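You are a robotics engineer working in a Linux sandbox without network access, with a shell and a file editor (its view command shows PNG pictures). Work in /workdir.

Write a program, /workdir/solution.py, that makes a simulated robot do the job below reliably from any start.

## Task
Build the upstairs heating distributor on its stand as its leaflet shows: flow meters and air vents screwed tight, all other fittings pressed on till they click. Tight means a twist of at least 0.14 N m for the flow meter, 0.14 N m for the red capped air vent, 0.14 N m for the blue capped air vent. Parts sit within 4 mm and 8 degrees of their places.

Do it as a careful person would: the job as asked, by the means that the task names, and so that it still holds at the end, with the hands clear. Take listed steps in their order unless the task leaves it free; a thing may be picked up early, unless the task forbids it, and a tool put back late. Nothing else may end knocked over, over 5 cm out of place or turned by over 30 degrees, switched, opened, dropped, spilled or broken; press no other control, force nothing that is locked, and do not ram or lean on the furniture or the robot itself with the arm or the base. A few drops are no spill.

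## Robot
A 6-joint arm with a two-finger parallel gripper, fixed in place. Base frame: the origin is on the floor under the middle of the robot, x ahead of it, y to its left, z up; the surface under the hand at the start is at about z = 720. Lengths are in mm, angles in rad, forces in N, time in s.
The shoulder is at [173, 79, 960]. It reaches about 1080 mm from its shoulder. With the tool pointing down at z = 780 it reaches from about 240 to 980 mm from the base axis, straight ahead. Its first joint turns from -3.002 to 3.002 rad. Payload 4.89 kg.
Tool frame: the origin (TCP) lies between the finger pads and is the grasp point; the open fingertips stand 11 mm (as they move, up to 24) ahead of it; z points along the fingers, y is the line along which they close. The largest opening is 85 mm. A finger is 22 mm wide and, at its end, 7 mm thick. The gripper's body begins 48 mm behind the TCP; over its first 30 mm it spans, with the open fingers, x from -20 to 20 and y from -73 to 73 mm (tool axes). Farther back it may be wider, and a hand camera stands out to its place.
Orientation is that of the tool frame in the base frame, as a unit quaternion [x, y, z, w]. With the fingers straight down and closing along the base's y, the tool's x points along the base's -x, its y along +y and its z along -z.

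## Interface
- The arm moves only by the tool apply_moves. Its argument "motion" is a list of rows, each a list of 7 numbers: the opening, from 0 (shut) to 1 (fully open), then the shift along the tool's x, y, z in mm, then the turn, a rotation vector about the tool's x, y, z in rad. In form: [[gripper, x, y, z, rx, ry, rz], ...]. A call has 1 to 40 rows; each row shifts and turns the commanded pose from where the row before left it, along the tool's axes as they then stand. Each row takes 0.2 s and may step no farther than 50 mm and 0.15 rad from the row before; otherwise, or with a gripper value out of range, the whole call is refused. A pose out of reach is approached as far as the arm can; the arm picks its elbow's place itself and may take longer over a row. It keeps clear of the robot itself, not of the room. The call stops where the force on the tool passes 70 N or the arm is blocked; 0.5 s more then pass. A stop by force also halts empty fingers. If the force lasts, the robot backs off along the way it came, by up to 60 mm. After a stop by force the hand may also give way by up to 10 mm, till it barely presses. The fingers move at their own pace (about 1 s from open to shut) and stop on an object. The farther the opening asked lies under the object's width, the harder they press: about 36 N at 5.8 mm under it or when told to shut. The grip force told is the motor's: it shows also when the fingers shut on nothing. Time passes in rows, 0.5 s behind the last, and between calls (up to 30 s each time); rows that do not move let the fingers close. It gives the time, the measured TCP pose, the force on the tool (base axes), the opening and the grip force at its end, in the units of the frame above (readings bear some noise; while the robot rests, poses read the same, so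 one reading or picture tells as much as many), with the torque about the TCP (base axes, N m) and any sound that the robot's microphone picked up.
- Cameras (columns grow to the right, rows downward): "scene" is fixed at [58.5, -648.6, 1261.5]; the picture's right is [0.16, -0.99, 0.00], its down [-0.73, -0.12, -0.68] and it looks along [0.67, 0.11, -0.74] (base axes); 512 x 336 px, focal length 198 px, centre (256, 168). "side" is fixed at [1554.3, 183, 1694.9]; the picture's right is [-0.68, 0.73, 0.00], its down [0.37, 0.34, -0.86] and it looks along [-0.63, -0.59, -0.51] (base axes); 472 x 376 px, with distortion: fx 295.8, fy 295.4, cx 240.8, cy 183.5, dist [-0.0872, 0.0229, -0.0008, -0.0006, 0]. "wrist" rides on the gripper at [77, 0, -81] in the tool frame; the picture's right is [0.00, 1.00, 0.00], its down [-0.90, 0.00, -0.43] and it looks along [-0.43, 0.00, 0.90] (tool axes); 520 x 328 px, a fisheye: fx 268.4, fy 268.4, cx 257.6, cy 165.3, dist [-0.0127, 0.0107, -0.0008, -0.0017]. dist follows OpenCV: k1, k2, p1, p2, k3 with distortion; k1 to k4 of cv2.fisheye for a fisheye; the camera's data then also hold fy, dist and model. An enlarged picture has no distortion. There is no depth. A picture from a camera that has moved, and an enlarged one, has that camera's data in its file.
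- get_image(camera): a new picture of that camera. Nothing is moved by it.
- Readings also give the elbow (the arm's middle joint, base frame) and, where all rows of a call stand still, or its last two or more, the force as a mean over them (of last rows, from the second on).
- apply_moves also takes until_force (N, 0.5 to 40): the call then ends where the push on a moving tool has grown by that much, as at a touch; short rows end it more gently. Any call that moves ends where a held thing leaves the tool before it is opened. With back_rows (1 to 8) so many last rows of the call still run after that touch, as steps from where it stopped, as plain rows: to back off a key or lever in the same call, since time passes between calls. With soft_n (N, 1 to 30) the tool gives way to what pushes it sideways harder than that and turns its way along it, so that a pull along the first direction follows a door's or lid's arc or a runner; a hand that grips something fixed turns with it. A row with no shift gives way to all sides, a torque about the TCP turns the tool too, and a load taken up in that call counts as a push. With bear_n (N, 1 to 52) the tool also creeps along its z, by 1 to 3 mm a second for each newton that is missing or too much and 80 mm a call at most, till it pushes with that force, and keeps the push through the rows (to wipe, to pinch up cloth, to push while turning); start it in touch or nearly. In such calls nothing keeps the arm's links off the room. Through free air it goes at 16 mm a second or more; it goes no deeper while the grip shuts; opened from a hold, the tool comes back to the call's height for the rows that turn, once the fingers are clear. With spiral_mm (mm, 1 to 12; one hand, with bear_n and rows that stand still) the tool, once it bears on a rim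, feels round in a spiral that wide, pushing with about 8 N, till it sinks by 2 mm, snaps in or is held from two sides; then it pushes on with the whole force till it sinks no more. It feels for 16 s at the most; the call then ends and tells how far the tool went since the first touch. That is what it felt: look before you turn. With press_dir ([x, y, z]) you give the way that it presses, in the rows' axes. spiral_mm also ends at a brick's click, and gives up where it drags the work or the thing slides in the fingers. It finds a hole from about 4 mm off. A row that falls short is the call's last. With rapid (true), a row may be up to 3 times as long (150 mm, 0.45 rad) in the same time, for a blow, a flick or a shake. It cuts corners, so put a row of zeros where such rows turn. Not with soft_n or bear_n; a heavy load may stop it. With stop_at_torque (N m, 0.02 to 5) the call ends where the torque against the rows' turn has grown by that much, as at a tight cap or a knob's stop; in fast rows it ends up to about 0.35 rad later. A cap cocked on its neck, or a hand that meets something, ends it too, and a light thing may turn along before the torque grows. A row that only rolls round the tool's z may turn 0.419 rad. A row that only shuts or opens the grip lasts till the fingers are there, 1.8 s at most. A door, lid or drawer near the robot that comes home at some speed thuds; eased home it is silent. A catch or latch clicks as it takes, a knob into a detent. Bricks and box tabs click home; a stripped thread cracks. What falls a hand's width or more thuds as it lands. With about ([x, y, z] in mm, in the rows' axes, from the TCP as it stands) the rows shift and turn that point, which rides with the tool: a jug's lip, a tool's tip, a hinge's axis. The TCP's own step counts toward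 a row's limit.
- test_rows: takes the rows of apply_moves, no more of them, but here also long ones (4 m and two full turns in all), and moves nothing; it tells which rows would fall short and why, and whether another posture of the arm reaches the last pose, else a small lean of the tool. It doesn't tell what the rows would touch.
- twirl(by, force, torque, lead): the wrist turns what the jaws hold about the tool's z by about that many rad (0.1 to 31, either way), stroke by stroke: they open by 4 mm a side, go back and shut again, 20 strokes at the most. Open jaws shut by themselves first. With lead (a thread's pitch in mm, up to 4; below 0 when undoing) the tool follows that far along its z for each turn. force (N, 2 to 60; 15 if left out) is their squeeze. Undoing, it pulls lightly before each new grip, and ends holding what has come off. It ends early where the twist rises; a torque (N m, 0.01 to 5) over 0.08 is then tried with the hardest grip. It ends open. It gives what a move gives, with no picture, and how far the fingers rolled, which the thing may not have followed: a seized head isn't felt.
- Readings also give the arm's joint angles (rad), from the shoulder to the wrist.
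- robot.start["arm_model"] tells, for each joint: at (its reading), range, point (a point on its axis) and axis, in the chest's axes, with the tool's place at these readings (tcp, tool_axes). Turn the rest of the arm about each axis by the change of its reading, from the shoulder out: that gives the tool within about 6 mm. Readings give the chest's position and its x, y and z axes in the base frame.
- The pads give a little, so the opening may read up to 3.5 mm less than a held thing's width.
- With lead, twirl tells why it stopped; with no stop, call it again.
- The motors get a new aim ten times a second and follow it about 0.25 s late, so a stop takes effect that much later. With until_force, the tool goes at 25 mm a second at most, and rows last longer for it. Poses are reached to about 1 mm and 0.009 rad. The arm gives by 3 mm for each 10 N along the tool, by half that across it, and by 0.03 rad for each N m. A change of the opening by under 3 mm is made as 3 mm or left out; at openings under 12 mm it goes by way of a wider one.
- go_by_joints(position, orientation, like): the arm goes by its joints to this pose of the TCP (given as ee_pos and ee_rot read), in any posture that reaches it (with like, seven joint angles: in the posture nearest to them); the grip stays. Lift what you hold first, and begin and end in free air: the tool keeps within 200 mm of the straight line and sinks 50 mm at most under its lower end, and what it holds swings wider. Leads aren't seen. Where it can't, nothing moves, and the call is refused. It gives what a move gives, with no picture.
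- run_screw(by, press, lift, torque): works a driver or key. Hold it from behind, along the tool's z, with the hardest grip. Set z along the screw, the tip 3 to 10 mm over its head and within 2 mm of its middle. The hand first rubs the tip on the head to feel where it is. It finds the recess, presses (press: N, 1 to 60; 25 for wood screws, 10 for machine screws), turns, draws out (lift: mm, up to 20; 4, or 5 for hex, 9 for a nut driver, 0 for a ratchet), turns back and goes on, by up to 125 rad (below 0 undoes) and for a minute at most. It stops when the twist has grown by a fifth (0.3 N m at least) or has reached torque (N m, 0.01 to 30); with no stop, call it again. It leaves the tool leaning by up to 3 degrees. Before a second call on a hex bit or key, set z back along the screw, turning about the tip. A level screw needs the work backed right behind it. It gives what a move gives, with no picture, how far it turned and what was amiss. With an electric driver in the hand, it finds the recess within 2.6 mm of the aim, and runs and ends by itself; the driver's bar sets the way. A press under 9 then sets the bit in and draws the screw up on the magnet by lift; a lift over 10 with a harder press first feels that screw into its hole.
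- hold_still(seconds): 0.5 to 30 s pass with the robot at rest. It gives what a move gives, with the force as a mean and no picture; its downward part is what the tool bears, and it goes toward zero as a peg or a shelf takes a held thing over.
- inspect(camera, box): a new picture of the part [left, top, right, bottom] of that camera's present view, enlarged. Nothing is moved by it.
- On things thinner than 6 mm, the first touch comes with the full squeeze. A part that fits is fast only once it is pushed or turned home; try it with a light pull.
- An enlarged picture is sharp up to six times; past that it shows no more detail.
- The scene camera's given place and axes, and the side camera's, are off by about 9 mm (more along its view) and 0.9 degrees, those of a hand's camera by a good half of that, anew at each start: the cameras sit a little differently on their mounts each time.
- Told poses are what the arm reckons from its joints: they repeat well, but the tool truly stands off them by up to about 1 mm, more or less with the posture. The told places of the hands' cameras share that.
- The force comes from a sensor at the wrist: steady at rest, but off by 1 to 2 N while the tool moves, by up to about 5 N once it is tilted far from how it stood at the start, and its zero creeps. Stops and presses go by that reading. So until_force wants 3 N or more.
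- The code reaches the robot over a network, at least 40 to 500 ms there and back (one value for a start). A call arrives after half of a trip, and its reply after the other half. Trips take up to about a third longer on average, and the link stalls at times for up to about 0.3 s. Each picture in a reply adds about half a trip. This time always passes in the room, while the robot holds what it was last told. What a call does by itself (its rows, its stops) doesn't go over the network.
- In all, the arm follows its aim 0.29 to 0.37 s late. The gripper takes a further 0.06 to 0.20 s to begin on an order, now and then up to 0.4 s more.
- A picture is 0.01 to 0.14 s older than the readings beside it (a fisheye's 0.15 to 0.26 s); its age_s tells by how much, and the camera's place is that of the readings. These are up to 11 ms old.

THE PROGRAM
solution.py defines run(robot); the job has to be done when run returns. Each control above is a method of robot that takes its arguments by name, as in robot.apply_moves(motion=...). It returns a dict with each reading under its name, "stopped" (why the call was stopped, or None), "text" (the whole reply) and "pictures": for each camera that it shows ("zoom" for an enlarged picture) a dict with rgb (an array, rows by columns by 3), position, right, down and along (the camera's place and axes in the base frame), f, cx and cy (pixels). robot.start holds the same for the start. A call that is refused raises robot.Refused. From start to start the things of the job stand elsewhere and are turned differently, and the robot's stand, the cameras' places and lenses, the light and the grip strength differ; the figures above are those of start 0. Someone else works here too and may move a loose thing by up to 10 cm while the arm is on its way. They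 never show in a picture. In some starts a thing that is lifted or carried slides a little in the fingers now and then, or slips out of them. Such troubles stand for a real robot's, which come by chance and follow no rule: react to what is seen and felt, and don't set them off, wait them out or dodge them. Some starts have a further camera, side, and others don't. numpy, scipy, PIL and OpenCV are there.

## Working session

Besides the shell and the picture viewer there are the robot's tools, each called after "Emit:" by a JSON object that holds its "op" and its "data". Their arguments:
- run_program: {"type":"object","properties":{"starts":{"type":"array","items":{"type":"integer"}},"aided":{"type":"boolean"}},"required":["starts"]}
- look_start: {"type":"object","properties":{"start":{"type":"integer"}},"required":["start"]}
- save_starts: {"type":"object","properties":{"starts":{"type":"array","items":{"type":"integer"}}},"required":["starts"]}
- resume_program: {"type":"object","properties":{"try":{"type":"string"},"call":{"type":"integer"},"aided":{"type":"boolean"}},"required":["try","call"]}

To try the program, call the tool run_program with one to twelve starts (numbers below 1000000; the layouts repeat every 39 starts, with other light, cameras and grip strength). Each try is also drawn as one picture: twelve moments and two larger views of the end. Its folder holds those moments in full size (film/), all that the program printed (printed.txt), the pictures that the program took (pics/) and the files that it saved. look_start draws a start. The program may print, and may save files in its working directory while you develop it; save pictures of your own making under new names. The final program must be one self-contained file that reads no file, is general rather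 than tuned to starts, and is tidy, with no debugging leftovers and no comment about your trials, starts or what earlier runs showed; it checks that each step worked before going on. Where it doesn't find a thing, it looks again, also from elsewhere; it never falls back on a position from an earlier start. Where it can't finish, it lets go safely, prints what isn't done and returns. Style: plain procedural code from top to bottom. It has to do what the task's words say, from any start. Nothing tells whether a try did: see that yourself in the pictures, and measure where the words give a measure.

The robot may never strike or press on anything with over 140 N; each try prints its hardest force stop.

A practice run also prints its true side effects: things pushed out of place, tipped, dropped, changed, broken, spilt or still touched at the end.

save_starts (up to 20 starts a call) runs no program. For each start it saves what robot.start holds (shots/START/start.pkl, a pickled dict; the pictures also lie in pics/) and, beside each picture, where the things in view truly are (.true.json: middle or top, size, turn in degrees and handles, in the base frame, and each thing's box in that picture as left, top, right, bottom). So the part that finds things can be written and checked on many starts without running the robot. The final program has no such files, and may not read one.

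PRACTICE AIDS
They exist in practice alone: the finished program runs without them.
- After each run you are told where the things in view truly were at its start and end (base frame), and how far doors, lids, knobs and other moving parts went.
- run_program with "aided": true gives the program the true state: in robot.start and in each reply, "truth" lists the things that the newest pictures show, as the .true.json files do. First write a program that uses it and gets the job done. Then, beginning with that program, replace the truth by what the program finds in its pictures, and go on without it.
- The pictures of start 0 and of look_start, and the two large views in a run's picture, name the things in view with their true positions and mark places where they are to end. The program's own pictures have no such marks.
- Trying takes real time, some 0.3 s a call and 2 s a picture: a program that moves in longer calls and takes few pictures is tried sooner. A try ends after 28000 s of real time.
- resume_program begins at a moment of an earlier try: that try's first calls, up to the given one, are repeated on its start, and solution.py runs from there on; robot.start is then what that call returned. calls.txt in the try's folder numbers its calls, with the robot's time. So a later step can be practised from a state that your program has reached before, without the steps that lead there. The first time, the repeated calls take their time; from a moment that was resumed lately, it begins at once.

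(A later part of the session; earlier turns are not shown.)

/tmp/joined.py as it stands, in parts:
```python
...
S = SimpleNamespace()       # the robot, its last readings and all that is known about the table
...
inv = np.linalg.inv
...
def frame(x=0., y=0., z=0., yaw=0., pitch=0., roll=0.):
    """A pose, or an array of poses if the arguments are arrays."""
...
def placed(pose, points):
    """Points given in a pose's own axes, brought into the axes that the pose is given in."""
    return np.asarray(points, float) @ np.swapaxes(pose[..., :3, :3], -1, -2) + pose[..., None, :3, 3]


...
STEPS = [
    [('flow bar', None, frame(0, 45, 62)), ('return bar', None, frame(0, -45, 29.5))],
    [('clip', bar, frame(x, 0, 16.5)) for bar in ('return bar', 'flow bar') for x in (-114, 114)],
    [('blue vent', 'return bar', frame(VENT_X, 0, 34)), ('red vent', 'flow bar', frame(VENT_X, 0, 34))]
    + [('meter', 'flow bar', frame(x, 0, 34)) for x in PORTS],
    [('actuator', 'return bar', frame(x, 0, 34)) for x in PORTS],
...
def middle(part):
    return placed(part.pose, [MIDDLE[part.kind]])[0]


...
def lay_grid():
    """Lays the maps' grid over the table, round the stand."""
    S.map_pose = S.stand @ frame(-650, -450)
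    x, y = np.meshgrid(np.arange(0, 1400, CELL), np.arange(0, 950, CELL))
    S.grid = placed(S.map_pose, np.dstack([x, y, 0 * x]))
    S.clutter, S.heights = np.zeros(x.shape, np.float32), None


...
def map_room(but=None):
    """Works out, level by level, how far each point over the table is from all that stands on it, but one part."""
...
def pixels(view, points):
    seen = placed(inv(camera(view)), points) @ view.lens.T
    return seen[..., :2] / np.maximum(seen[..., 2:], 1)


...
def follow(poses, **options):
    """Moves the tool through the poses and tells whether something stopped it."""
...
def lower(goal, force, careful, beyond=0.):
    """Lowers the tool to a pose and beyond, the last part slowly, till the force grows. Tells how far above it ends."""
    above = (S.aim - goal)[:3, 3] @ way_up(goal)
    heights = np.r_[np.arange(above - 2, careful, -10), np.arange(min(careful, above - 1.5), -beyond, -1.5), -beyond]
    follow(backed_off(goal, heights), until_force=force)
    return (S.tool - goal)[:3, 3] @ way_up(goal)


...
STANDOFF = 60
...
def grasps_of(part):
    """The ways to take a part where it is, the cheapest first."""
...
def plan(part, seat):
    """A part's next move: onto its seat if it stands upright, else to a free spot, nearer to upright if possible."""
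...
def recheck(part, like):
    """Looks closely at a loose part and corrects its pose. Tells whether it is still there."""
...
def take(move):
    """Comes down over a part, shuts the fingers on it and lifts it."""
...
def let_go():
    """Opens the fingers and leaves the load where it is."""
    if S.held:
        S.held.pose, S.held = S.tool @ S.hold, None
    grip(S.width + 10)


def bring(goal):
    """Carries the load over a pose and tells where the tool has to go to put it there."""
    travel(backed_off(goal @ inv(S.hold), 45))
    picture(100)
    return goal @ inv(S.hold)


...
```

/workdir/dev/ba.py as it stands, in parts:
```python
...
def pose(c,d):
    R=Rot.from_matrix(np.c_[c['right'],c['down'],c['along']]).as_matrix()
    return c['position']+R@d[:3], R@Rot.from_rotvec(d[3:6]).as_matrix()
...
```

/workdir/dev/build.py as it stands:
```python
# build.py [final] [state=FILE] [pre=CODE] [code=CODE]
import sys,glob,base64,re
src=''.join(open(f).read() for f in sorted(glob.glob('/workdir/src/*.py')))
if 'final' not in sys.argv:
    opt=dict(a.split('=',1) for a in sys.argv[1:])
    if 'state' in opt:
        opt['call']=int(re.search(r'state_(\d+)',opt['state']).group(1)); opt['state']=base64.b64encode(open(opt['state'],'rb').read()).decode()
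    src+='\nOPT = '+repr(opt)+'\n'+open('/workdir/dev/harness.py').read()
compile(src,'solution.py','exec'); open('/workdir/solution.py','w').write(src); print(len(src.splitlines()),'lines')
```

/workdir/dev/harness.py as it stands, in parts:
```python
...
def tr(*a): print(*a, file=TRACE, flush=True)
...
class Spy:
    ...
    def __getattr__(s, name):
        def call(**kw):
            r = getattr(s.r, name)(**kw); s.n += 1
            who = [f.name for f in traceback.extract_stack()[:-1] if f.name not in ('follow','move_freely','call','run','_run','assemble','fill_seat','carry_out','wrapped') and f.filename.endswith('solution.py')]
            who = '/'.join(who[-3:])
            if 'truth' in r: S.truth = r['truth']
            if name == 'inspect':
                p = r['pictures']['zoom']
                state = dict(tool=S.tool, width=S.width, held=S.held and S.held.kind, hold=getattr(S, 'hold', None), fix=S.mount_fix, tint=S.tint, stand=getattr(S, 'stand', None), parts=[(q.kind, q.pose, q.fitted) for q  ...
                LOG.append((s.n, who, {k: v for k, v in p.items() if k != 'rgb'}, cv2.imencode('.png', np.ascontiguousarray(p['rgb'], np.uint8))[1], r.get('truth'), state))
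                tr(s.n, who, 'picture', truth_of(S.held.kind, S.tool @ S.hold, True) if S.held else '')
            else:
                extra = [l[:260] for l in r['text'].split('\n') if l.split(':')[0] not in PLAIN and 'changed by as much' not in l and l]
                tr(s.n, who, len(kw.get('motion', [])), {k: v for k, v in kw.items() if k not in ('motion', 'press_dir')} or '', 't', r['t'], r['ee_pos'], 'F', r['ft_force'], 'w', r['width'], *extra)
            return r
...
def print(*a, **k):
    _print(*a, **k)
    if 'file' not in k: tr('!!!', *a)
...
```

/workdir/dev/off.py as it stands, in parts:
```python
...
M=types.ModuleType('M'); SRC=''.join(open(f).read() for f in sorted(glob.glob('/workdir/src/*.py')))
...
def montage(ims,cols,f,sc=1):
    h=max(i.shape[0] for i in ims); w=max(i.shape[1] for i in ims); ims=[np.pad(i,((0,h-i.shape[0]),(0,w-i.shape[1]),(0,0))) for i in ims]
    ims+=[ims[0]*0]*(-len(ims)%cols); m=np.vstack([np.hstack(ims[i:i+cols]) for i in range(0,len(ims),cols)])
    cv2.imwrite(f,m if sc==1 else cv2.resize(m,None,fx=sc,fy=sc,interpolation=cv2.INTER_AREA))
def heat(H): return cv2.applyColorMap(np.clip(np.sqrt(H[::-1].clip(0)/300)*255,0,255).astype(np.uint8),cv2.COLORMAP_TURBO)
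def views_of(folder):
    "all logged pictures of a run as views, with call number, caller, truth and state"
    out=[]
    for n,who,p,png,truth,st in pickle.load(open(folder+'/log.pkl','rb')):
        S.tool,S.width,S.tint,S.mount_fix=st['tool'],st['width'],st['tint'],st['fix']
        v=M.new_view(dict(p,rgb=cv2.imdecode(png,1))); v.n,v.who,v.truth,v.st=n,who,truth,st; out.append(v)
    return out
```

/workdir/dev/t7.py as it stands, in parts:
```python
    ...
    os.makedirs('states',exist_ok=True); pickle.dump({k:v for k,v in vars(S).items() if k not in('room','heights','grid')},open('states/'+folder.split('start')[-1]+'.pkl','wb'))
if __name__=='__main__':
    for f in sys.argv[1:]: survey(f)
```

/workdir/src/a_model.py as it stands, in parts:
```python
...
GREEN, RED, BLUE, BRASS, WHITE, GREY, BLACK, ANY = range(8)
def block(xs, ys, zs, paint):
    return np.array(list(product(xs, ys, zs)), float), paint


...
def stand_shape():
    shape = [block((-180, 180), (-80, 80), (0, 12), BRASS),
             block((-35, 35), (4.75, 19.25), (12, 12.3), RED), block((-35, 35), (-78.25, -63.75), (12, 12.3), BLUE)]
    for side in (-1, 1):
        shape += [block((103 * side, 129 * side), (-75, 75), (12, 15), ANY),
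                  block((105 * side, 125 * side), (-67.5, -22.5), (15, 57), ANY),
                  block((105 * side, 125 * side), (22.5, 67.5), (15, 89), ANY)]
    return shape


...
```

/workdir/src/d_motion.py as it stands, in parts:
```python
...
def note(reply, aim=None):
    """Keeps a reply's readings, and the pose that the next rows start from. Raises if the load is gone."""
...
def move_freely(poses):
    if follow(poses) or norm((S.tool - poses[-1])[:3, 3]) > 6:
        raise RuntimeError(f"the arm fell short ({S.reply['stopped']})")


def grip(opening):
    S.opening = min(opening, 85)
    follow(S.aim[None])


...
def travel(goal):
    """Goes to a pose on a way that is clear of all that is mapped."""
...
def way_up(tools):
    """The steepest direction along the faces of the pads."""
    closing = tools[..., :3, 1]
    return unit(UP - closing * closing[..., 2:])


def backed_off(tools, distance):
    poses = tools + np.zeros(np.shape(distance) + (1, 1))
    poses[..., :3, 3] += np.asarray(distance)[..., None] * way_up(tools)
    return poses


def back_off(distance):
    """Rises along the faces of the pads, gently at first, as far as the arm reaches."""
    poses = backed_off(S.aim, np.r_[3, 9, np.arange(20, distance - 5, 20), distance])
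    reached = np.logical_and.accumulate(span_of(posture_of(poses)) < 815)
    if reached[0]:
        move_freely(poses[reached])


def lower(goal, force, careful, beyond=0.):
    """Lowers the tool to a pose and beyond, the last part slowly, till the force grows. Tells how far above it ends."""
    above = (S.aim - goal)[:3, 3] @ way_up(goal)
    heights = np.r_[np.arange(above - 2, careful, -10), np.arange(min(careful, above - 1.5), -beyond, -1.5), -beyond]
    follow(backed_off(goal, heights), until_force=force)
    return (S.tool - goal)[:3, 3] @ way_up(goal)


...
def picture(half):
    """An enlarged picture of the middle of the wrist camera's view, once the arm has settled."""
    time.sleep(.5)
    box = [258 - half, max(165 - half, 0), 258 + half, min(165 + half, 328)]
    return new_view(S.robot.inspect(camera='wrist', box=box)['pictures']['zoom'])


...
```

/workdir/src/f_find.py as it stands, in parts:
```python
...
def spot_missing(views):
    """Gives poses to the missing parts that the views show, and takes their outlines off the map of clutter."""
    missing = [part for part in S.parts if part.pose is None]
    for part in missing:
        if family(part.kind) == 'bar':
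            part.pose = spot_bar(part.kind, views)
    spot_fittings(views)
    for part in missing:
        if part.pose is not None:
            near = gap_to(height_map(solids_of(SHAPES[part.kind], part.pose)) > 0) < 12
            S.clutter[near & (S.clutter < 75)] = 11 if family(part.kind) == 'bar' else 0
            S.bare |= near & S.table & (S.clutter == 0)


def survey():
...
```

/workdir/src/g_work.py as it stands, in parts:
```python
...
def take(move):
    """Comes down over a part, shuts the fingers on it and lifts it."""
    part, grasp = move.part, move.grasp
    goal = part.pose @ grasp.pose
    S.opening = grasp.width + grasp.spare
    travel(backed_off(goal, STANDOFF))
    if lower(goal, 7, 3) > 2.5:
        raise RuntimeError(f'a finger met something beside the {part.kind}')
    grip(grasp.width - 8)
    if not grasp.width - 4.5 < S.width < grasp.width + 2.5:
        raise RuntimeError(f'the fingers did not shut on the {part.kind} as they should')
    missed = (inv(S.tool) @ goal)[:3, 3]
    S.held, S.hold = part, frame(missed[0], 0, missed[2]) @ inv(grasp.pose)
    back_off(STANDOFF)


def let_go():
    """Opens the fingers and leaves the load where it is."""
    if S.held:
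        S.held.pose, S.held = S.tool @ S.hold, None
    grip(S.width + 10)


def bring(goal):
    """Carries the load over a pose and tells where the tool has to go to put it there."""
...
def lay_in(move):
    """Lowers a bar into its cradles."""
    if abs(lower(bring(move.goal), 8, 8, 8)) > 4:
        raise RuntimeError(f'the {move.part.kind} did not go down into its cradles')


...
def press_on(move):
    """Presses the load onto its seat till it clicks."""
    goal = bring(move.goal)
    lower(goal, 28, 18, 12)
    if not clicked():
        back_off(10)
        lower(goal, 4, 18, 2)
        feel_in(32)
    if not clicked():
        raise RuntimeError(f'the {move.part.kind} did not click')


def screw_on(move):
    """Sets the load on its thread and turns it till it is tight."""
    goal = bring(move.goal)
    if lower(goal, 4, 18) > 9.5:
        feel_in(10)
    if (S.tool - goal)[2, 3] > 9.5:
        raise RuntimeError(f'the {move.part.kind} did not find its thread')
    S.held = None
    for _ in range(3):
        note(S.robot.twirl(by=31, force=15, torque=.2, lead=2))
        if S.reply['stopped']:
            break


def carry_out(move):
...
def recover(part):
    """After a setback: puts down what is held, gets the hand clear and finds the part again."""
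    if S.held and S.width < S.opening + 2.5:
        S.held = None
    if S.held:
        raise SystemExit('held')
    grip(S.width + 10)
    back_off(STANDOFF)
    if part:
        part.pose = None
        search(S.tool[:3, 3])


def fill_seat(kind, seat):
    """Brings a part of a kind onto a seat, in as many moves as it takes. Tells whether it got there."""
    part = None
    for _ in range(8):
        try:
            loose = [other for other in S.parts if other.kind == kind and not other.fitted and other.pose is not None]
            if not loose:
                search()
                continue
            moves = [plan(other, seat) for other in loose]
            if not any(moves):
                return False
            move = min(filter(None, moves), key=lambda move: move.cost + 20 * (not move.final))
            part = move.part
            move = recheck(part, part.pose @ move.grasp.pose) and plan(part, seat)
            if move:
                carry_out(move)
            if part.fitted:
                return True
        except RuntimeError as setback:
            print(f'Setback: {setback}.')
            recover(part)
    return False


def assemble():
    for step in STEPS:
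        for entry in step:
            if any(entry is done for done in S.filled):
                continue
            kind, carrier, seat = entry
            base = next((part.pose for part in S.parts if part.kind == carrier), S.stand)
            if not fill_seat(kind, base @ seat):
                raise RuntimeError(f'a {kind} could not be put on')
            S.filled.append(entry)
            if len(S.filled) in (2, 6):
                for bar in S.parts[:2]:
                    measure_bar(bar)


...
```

View /workdir/runs/015_start9/film.png

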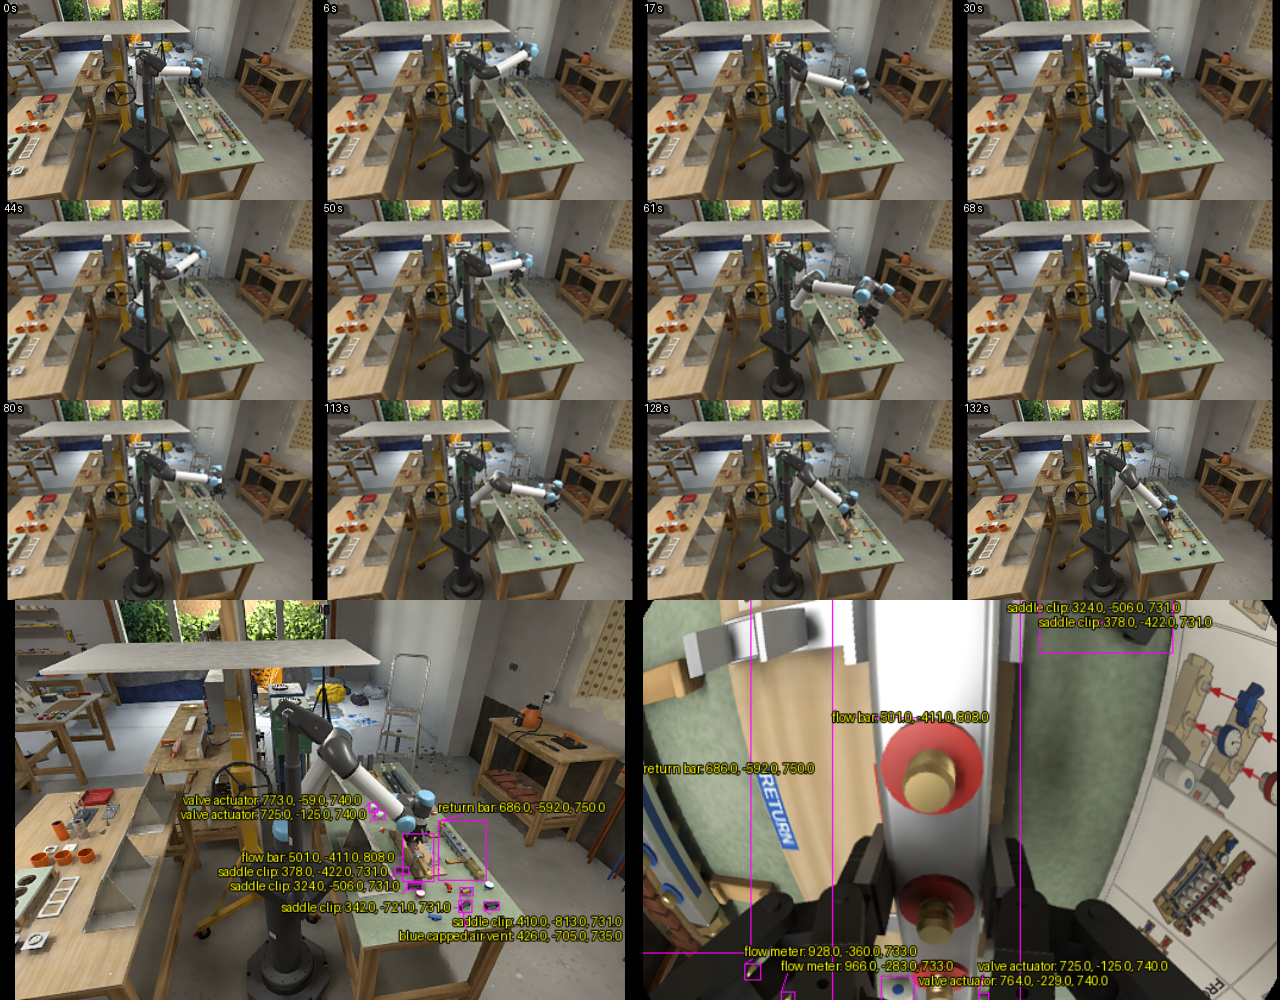

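```bash
cd /workdir && cat > dev/t8.py <<'E'
import sys; sys.path.insert(0,'dev')
from off import *
ims=[]
for s in (0,9):
  V=views_of(f'runs/015_start{s}'); st=V[-1].st['stand']; S.mount_fix=V[-1].st['fix']
  for v in [v for v in V if 'scan' in v.who][-5:]:
    for x in (115,):
        uv=M.pixels(v,M.placed(st,[(x,0,50)]))[0].astype(int); im=np.pad(v.rgb[...,::-1],((300,300),(300,300),(0,0)))
        ims.append(cv2.resize(im[uv[1]+300-160:uv[1]+300+160,uv[0]+300-160:uv[0]+300+160],None,fx=1.2,fy=1.2,interpolation=cv2.INTER_CUBIC))
montage(ims,5,'view/a.png')
E
OMP_NUM_THREADS=1 python dev/t8.py
```

```text
(no output)
```

View /workdir/view/a.png

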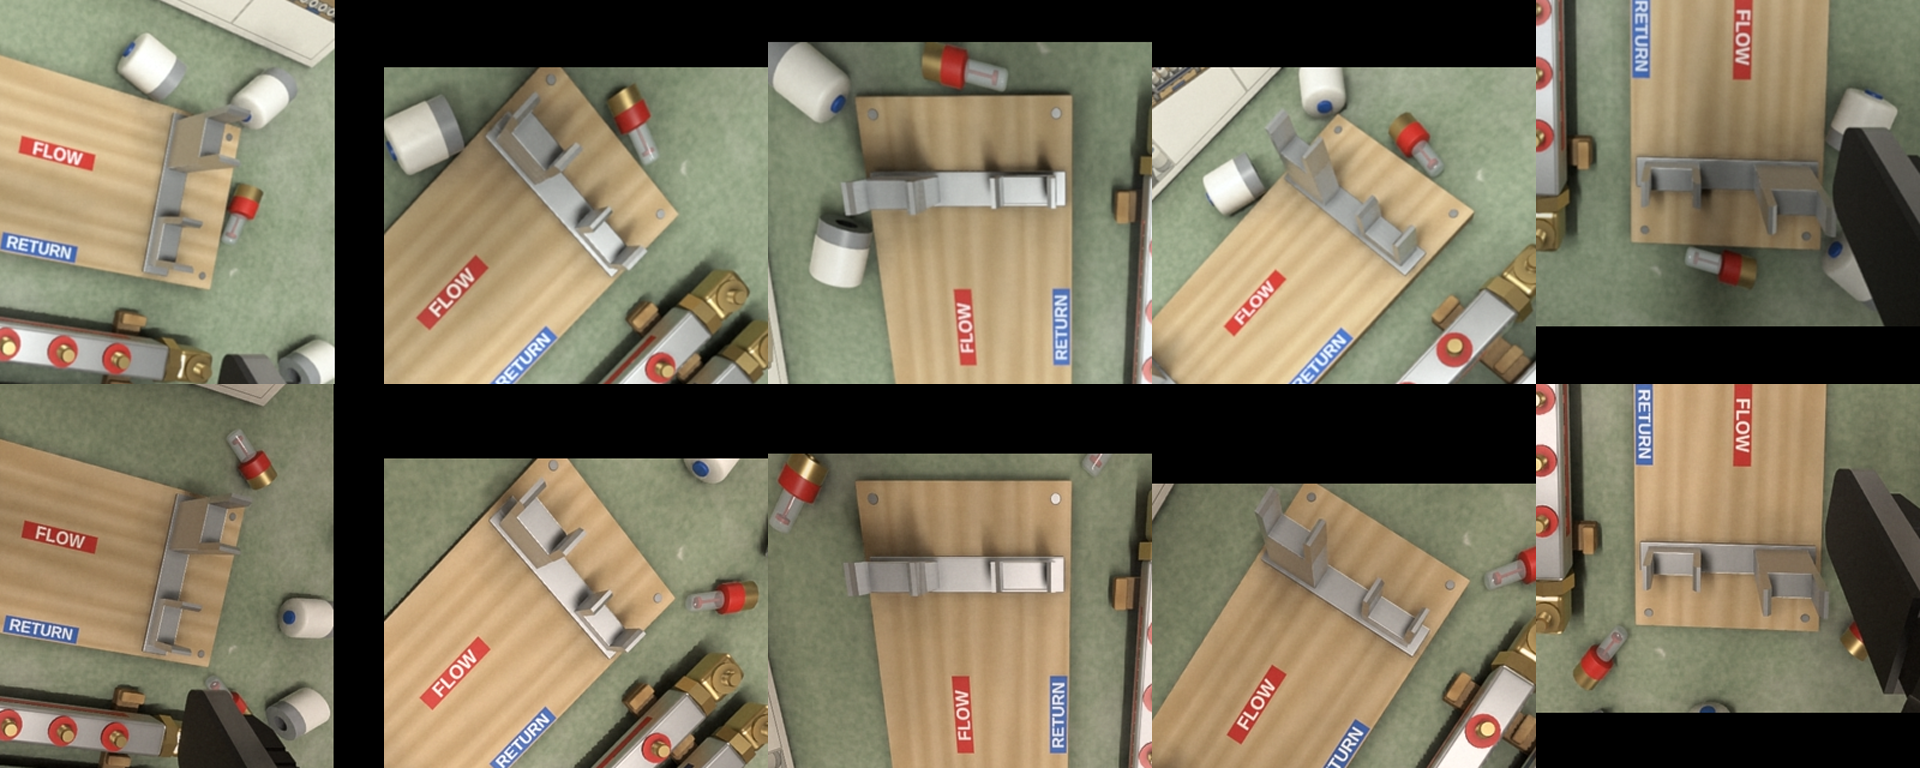

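```bash
cd /workdir && sed -i "s/extra = \[l\[:260\] for l in r\['text'\].split('\\\\n') if l.split(':')\[0\] not in PLAIN and 'changed by as much' not in l and l\]/extra = ['STOP' if 'changed by as much' in l else l[:260] for l in r['text'].split('\\\\n') if l.split(':')[0] not in PLAIN and l]/" dev/harness.py && grep -n "extra = " dev/harness.py && sed -i "s/'F', r\['ft_force'\], 'w'/'F', r['ft_force'], 'T', r['torque'], 'w'/" dev/harness.py && cat > /tmp/code.py <<'E'
part=[p for p in S.parts if p.kind=='clip' and abs(middle(p)[0]-425)<9][0]
seat=S.parts[1].pose@STEPS[1][0][2]
recheck(part, S.aim); m=plan(part,seat); take(m); goal=bring(m.goal)
lower(goal,28,18,12); tr(S.reply['text']); tr({k:v for k,v in S.reply.items() if k not in ('text','truth','pictures')})
follow(S.aim[None]); follow(S.aim[None]); let_go(); follow(S.aim[None])
for k in range(4): follow((frame(z=5)@S.aim)[None])
E
python dev/build.py state=runs/015_start3/state_0073.bin code="$(cat /tmp/code.py)"
```

```text
23:                extra = ['STOP' if 'changed by as much' in l else l[:260] for l in r['text'].split('\n') if l.split(':')[0] not in PLAIN and l]
1326 lines
```

Emit:
{"op": "resume_program", "data": {"try": "runs/015_start3", "call": 73, "aided": true}}

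```text
start 3: the program ran to its end; ended at 243 s after 21 calls; force stops 0; side effects: none; picture: runs/016_start3/film.png
truly, at the start (base frame, mm): flow bar middle [641.0, -547.0, 750.0], turned 45.0 degrees; return bar middle [686.0, -592.0, 750.0], turned 45.0 degrees; saddle clip middle [449.0, -363.0, 731.0], turned 177.0 degrees; saddle clip middle [425.0, -779.0, 731.0], turned -11.0 degrees; saddle clip middle [94.0, -576.0, 731.0], turned 70.0 degrees; saddle clip middle [314.0, -494.0, 731.0], turned 180.0 degrees; flow meter middle [839.0, -8.0, 733.0], turned 0.0 degrees; flow meter middle [969.0, -270.0, 733.0], turned -47.0 degrees; flow meter middle [607.0, -141.0, 733.0], turned -64.0 degrees; flow meter middle [915.0, -396.0, 733.0], turned -75.0 degrees; red capped air vent middle [521.0, -270.0, 735.0], turned 137.0 degrees; blue capped air vent middle [403.0, -673.0, 735.0], turned 139.0 degrees; valve actuator middle [657.0, -230.0, 740.0], turned -40.0 degrees; valve actuator middle [829.0, -271.0, 740.0], turned 86.0 degrees; valve actuator middle [735.0, -193.0, 740.0], turned 14.0 degrees; valve actuator middle [876.0, -207.0, 740.0], turned -104.0 degrees
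truly, at the end (base frame, mm): flow bar middle [503.0, -410.0, 800.0], turned 45.0 degrees; return bar middle [567.0, -473.0, 767.0], turned 45.0 degrees; saddle clip middle [449.0, -363.0, 731.0], turned 177.0 degrees; saddle clip middle [509.0, -530.0, 777.0], turned 46.0 degrees; saddle clip middle [94.0, -576.0, 731.0], turned 70.0 degrees; saddle clip middle [314.0, -494.0, 731.0], turned 180.0 degrees; flow meter middle [839.0, -8.0, 733.0], turned 0.0 degrees; flow meter middle [969.0, -270.0, 733.0], turned -47.0 degrees; flow meter middle [607.0, -141.0, 733.0], turned -64.0 degrees; flow meter middle [915.0, -396.0, 733.0], turned -75.0 degrees; red capped air vent middle [521.0, -270.0, 735.0], turned 137.0 degrees; blue capped air vent middle [403.0, -673.0, 735.0], turned 139.0 degrees; valve actuator middle [657.0, -230.0, 740.0], turned -40.0 degrees; valve actuator middle [829.0, -271.0, 740.0], turned 86.0 degrees; valve actuator middle [735.0, -193.0, 740.0], turned 14.0 degrees; valve actuator middle [876.0, -207.0, 740.0], turned -104.0 degrees
filled 2 t 242.6 cpu 2 wall 186
```

```bash
cd /workdir && cat $(ls -d runs/016*)/trace.txt | cut -c1-600
```

```text
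74 recheck/look_at/travel 10  t 200.1 [417.4, -773.4, 831.2] F [0.4, -0.1, -0.3] T [0.01, 0.06, 0.0] w 85.0
75 recheck/look_at/picture picture 
76 search/look_at/travel 4  t 203.1 [363.4, -718.9, 983.3] F [0.2, 0.1, -0.1] T [-0.01, 0.03, -0.01] w 85.0
77 search/look_at/picture picture 
78 search/look_at/travel 12  t 207.6 [468.4, -734.5, 937.6] F [-0.1, 0.5, -0.1] T [-0.07, -0.03, 0.0] w 85.0
79 search/look_at/picture picture 
   recheck False clip: truth-belief [ 0.6 -0.6 -0.5] yaw -11.0 vs -11 tilt 0 vs 0
80 take/travel 16  t 213.4 [424.0, -778.9, 804.0] F [-0.2, 0.1, 0.3] T [-0.02, -0.03, 0.0] w 71.4
81 take/lower 9 {'until_force': 7} t 217.3 [423.9, -778.6, 743.9] F [0.3, 0.1, 0.6] T [-0.02, 0.04, 0.02] w 71.4
   above -0.2
82 take/grip 1  t 219.8 [424.0, -778.6, 744.2] F [0.2, 0.2, 0.5] T [-0.05, 0.03, 0.02] w 54.2
83 take/back_off 5  t 221.8 [424.1, -778.3, 804.1] F [-0.2, 0.3, -0.5] T [-0.03, -0.02, -0.01] w 54.2
84 bring/travel 11  t 225.1 [509.1, -530.6, 834.6] F [0.2, 0.0, -0.1] T [-0.01, 0.03, 0.01] w 54.2
85 bring/picture picture clip: truth-belief [ 0.  -1.  -0.1] yaw 46.0 vs 46 tilt 0 vs 0
86 lower 24 {'until_force': 28} t 232.5 [508.2, -530.7, 789.4] F [-2.8, 3.2, 5.0] T [0.07, 0.04, 0.0] w 54.2 heard: snap STOP
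   above -0.8
t: 232.5
ee_pos: [508.2, -530.7, 789.4]
ee_rot: [-0.387, 0.922, 0.002, 0.0]
ft_force: [-2.8, 3.2, 5.0]
torque: [0.07, 0.04, 0.0]
width: 54.2
finger_force: 34.3
joint angles: [-1.063, 0.717, 0.0, 1.539, 2.253, 1.571, -1.859]
elbow: [202.0, -240.9, 1280.0]
joints allow a turn about the tool's z of: [4.887, -1.047]
chest position: [-0.1, 0.2, 960.1]
chest axes: [[1.0, 0.0, 0.0001], [0.0, 1.0, -0.0002], [-0.0001, 0.0002, 1.0]]
heard: snap
stopped in row 24: the force on the tool changed by as much as was asked; the commanded pose now lies on the row's line, as far along as the tool got
{'stopped': "stopped in row 24: the force on the tool changed by as much as was asked; the commanded pose now lies on the row's line, as far along as the tool got", 't': 232.5, 'ee_pos': [508.2, -530.7, 789.4], 'ee_rot': [-0.387, 0.922, 0.002, 0.0], 'ft_force': [-2.8, 3.2, 5.0], 'torque': [0.07, 0.04, 0.0], 'width': 54.2, 'finger_force': 34.3, 'joint angles': [-1.063, 0.717, 0.0, 1.539, 2.253, 1.571, -1.859], 'elbow': [202.0, -240.9, 1280.0], "joints allow a turn about the tool's z of": [4.887, -1.047], 'chest position': [-0.1, 0.2, 960.1], 'chest axes': [[1.0, 0.0, 0.0001], [0.0, 1.0, -0.0002
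87  1  t 233.7 [508.2, -530.7, 789.4] F [-2.8, 3.2, 4.8] T [0.07, 0.05, 0.0] w 54.2
88  1  t 234.9 [508.2, -530.7, 789.4] F [-2.8, 3.3, 4.9] T [0.05, 0.04, 0.01] w 54.2
89 let_go/grip 1  t 236.7 [508.2, -530.6, 789.3] F [0.1, -0.1, 0.3] T [0.02, 0.01, 0.0] w 64.4
90  1  t 237.8 [508.2, -530.6, 789.4] F [0.2, -0.2, 0.3] T [0.02, 0.03, 0.01] w 64.4
91  1  t 239.1 [509.0, -531.3, 793.6] F [-0.1, 0.2, 0.2] T [-0.04, -0.02, -0.01] w 64.4
92  1  t 240.2 [508.9, -531.2, 798.6] F [0.0, 0.1, -0.4] T [-0.01, 0.0, -0.01] w 64.4
93  1  t 241.4 [508.8, -531.3, 803.7] F [0.2, 0.1, -0.4] T [-0.02, 0.03, -0.01] w 64.4
94  1  t 242.6 [508.8, -531.1, 808.9] F [0.0, 0.1, -0.6] T [-0.02, -0.01, -0.02] w 64.4
!!! filled 2 t 242.6 cpu 2 wall 186
```

```bash
cd /workdir && cat > dev/t6.py <<'E'
# offline planning test on saved survey states: t6.py N...
import sys; sys.path.insert(0,'dev')
from off import *
import zlib
cv2.setNumThreads(1)
def load(s):
    d=pickle.load(open(f'states/{s}.pkl','rb')) if '/' not in s else pickle.loads(zlib.decompress(open(s,'rb').read()).replace(b'xxxxxxxx',b'xxxxxxxx'))
    vars(S).update(d); keep,stand=S.clutter.astype(np.float32),S.stand; S.stand=S.map_pose@M.frame(650,450); M.lay_grid(); S.clutter,S.stand=keep,stand; S.held=None
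def sp(c): return M.placed(np.linalg.inv(S.stand),[c])[0,:2].round()
if __name__=='__main__':
    load(sys.argv[1]); p=S.parts[1]; M.map_room(p); g=M.grasps_of(p); print(len(g),[(round(x.cost,1),round(x.swing/M.DEG)) for x in g[:9]])
    print(np.linalg.inv(S.stand)@p.pose)
    m=M.plan(p,S.stand@M.STEPS[0][1][2]); print(m and m.cost)
    montage([heat(S.clutter),heat(S.heights)],2,'view/a.png',1.6)
E
OMP_NUM_THREADS=1 python dev/t6.py runs/015_start6/state_0054.bin
```

```text
0 []
[[   1.      0.01    0.     -0.57]
 [  -0.01    1.      0.   -211.59]
 [   0.      0.      1.     10.  ]
 [   0.      0.      0.      1.  ]]
None
```

View /workdir/view/a.png

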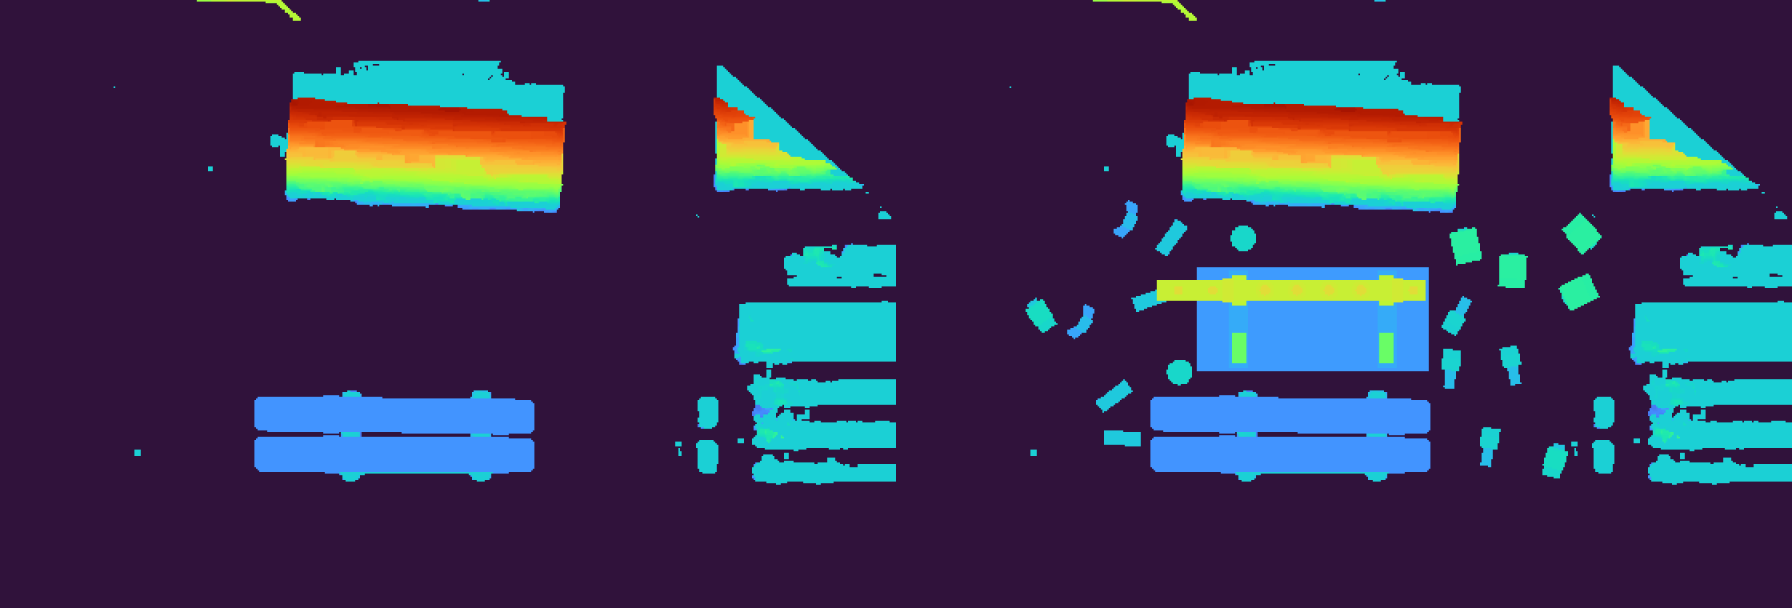

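```bash
cd /workdir && python - <<'E'
import re
def sub(f,a,b):
    s=open(f).read(); assert a in s,(f,a); open(f,'w').write(s.replace(a,b,1))
sub('src/a_model.py',"block((-35, 35), (-78.25, -63.75), (12, 12.3), BLUE)]","block((-35, 35), (-78.25, -63.75), (12, 12.3), BLUE),\n             block((-177, -133), (-66, -52), (12, 12.3), WHITE)]")
sub('src/f_find.py',"""            S.bare |= near & S.table & (S.clutter == 0)
""","""            S.bare |= near & S.table & (S.clutter == 0)
    S.clutter = np.where(S.clutter < 70, cv2.morphologyEx(S.clutter, cv2.MORPH_OPEN, np.ones((4, 4), np.uint8)), S.clutter)
""".replace('(4, 4)','(5, 5)'))
sub('src/d_motion.py',"""    if reached[0]:
        move_freely(poses[reached])
""","""    if reached[0] and follow(poses[reached]):
        raise RuntimeError('the hand could not rise')
""")
sub('src/d_motion.py',"""    follow(backed_off(goal, heights), until_force=force)
    return (S.tool - goal)[:3, 3] @ way_up(goal)
""","""    stopped = follow(backed_off(goal, heights), until_force=force)
    above = (S.tool - goal)[:3, 3] @ way_up(goal)
    S.aim = backed_off(goal, above if stopped else -beyond)
    return above
""")
sub('src/g_work.py',"""    if abs(lower(bring(move.goal), 8, 8, 8)) > 4:
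        raise RuntimeError(f'the {move.part.kind} did not go down into its cradles')
""","""    goal = bring(move.goal)
    for along in (0, 1.6, -1.6, 3.2, -3.2, 4.8, -4.8):
        shifted = frame(*along * move.goal[:3, 0]) @ goal
        move_freely(backed_off(shifted, [(S.aim - goal)[:3, 3] @ way_up(goal) + 3]))
        if lower(shifted, 10, 10, 12) < 3:
            return
    raise RuntimeError(f'the {move.part.kind} did not go down into its cradles')
""")
sub('src/g_work.py',"lower(goal, 28, 18, 12)","lower(goal, 28, 18, 16)")
sub('src/g_work.py',"""    for _ in range(3):
        note(S.robot.twirl(by=31, force=15, torque=.2, lead=2))
        if S.reply['stopped']:
            break
""","""    for _ in range(3):
        note(S.robot.twirl(by=31, force=15, torque=.2, lead=2))
        if S.reply['stopped']:
            break
    picture(100)
""")
sub('src/g_work.py',"""    if S.held:
        raise SystemExit('held')
    grip(S.width + 10)
""","""    if S.held:
        origin = S.held.pose
        back_off(STANDOFF)
        lower(bring(origin), 4, 10, 5)
    let_go()
""")
sub('src/g_work.py',"""    if part:
        part.pose = None""","""    if part and not part.fitted:
        part.pose = None""")
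sub('src/g_work.py',"""            if not fill_seat(kind, base @ seat):
                raise RuntimeError(f'a {kind} could not be put on')
""","""            if not fill_seat(kind, base @ seat):
                print(f'a {kind} could not be put on')
""")
sub('src/g_work.py',"for _ in range(8):","for _ in range(4):")
sub('src/g_work.py',"""    travel(backed_off(goal, STANDOFF))
""","""    travel(backed_off(goal, STANDOFF))
    picture(130)
""")
E
python dev/build.py
```

```text
1339 lines
```

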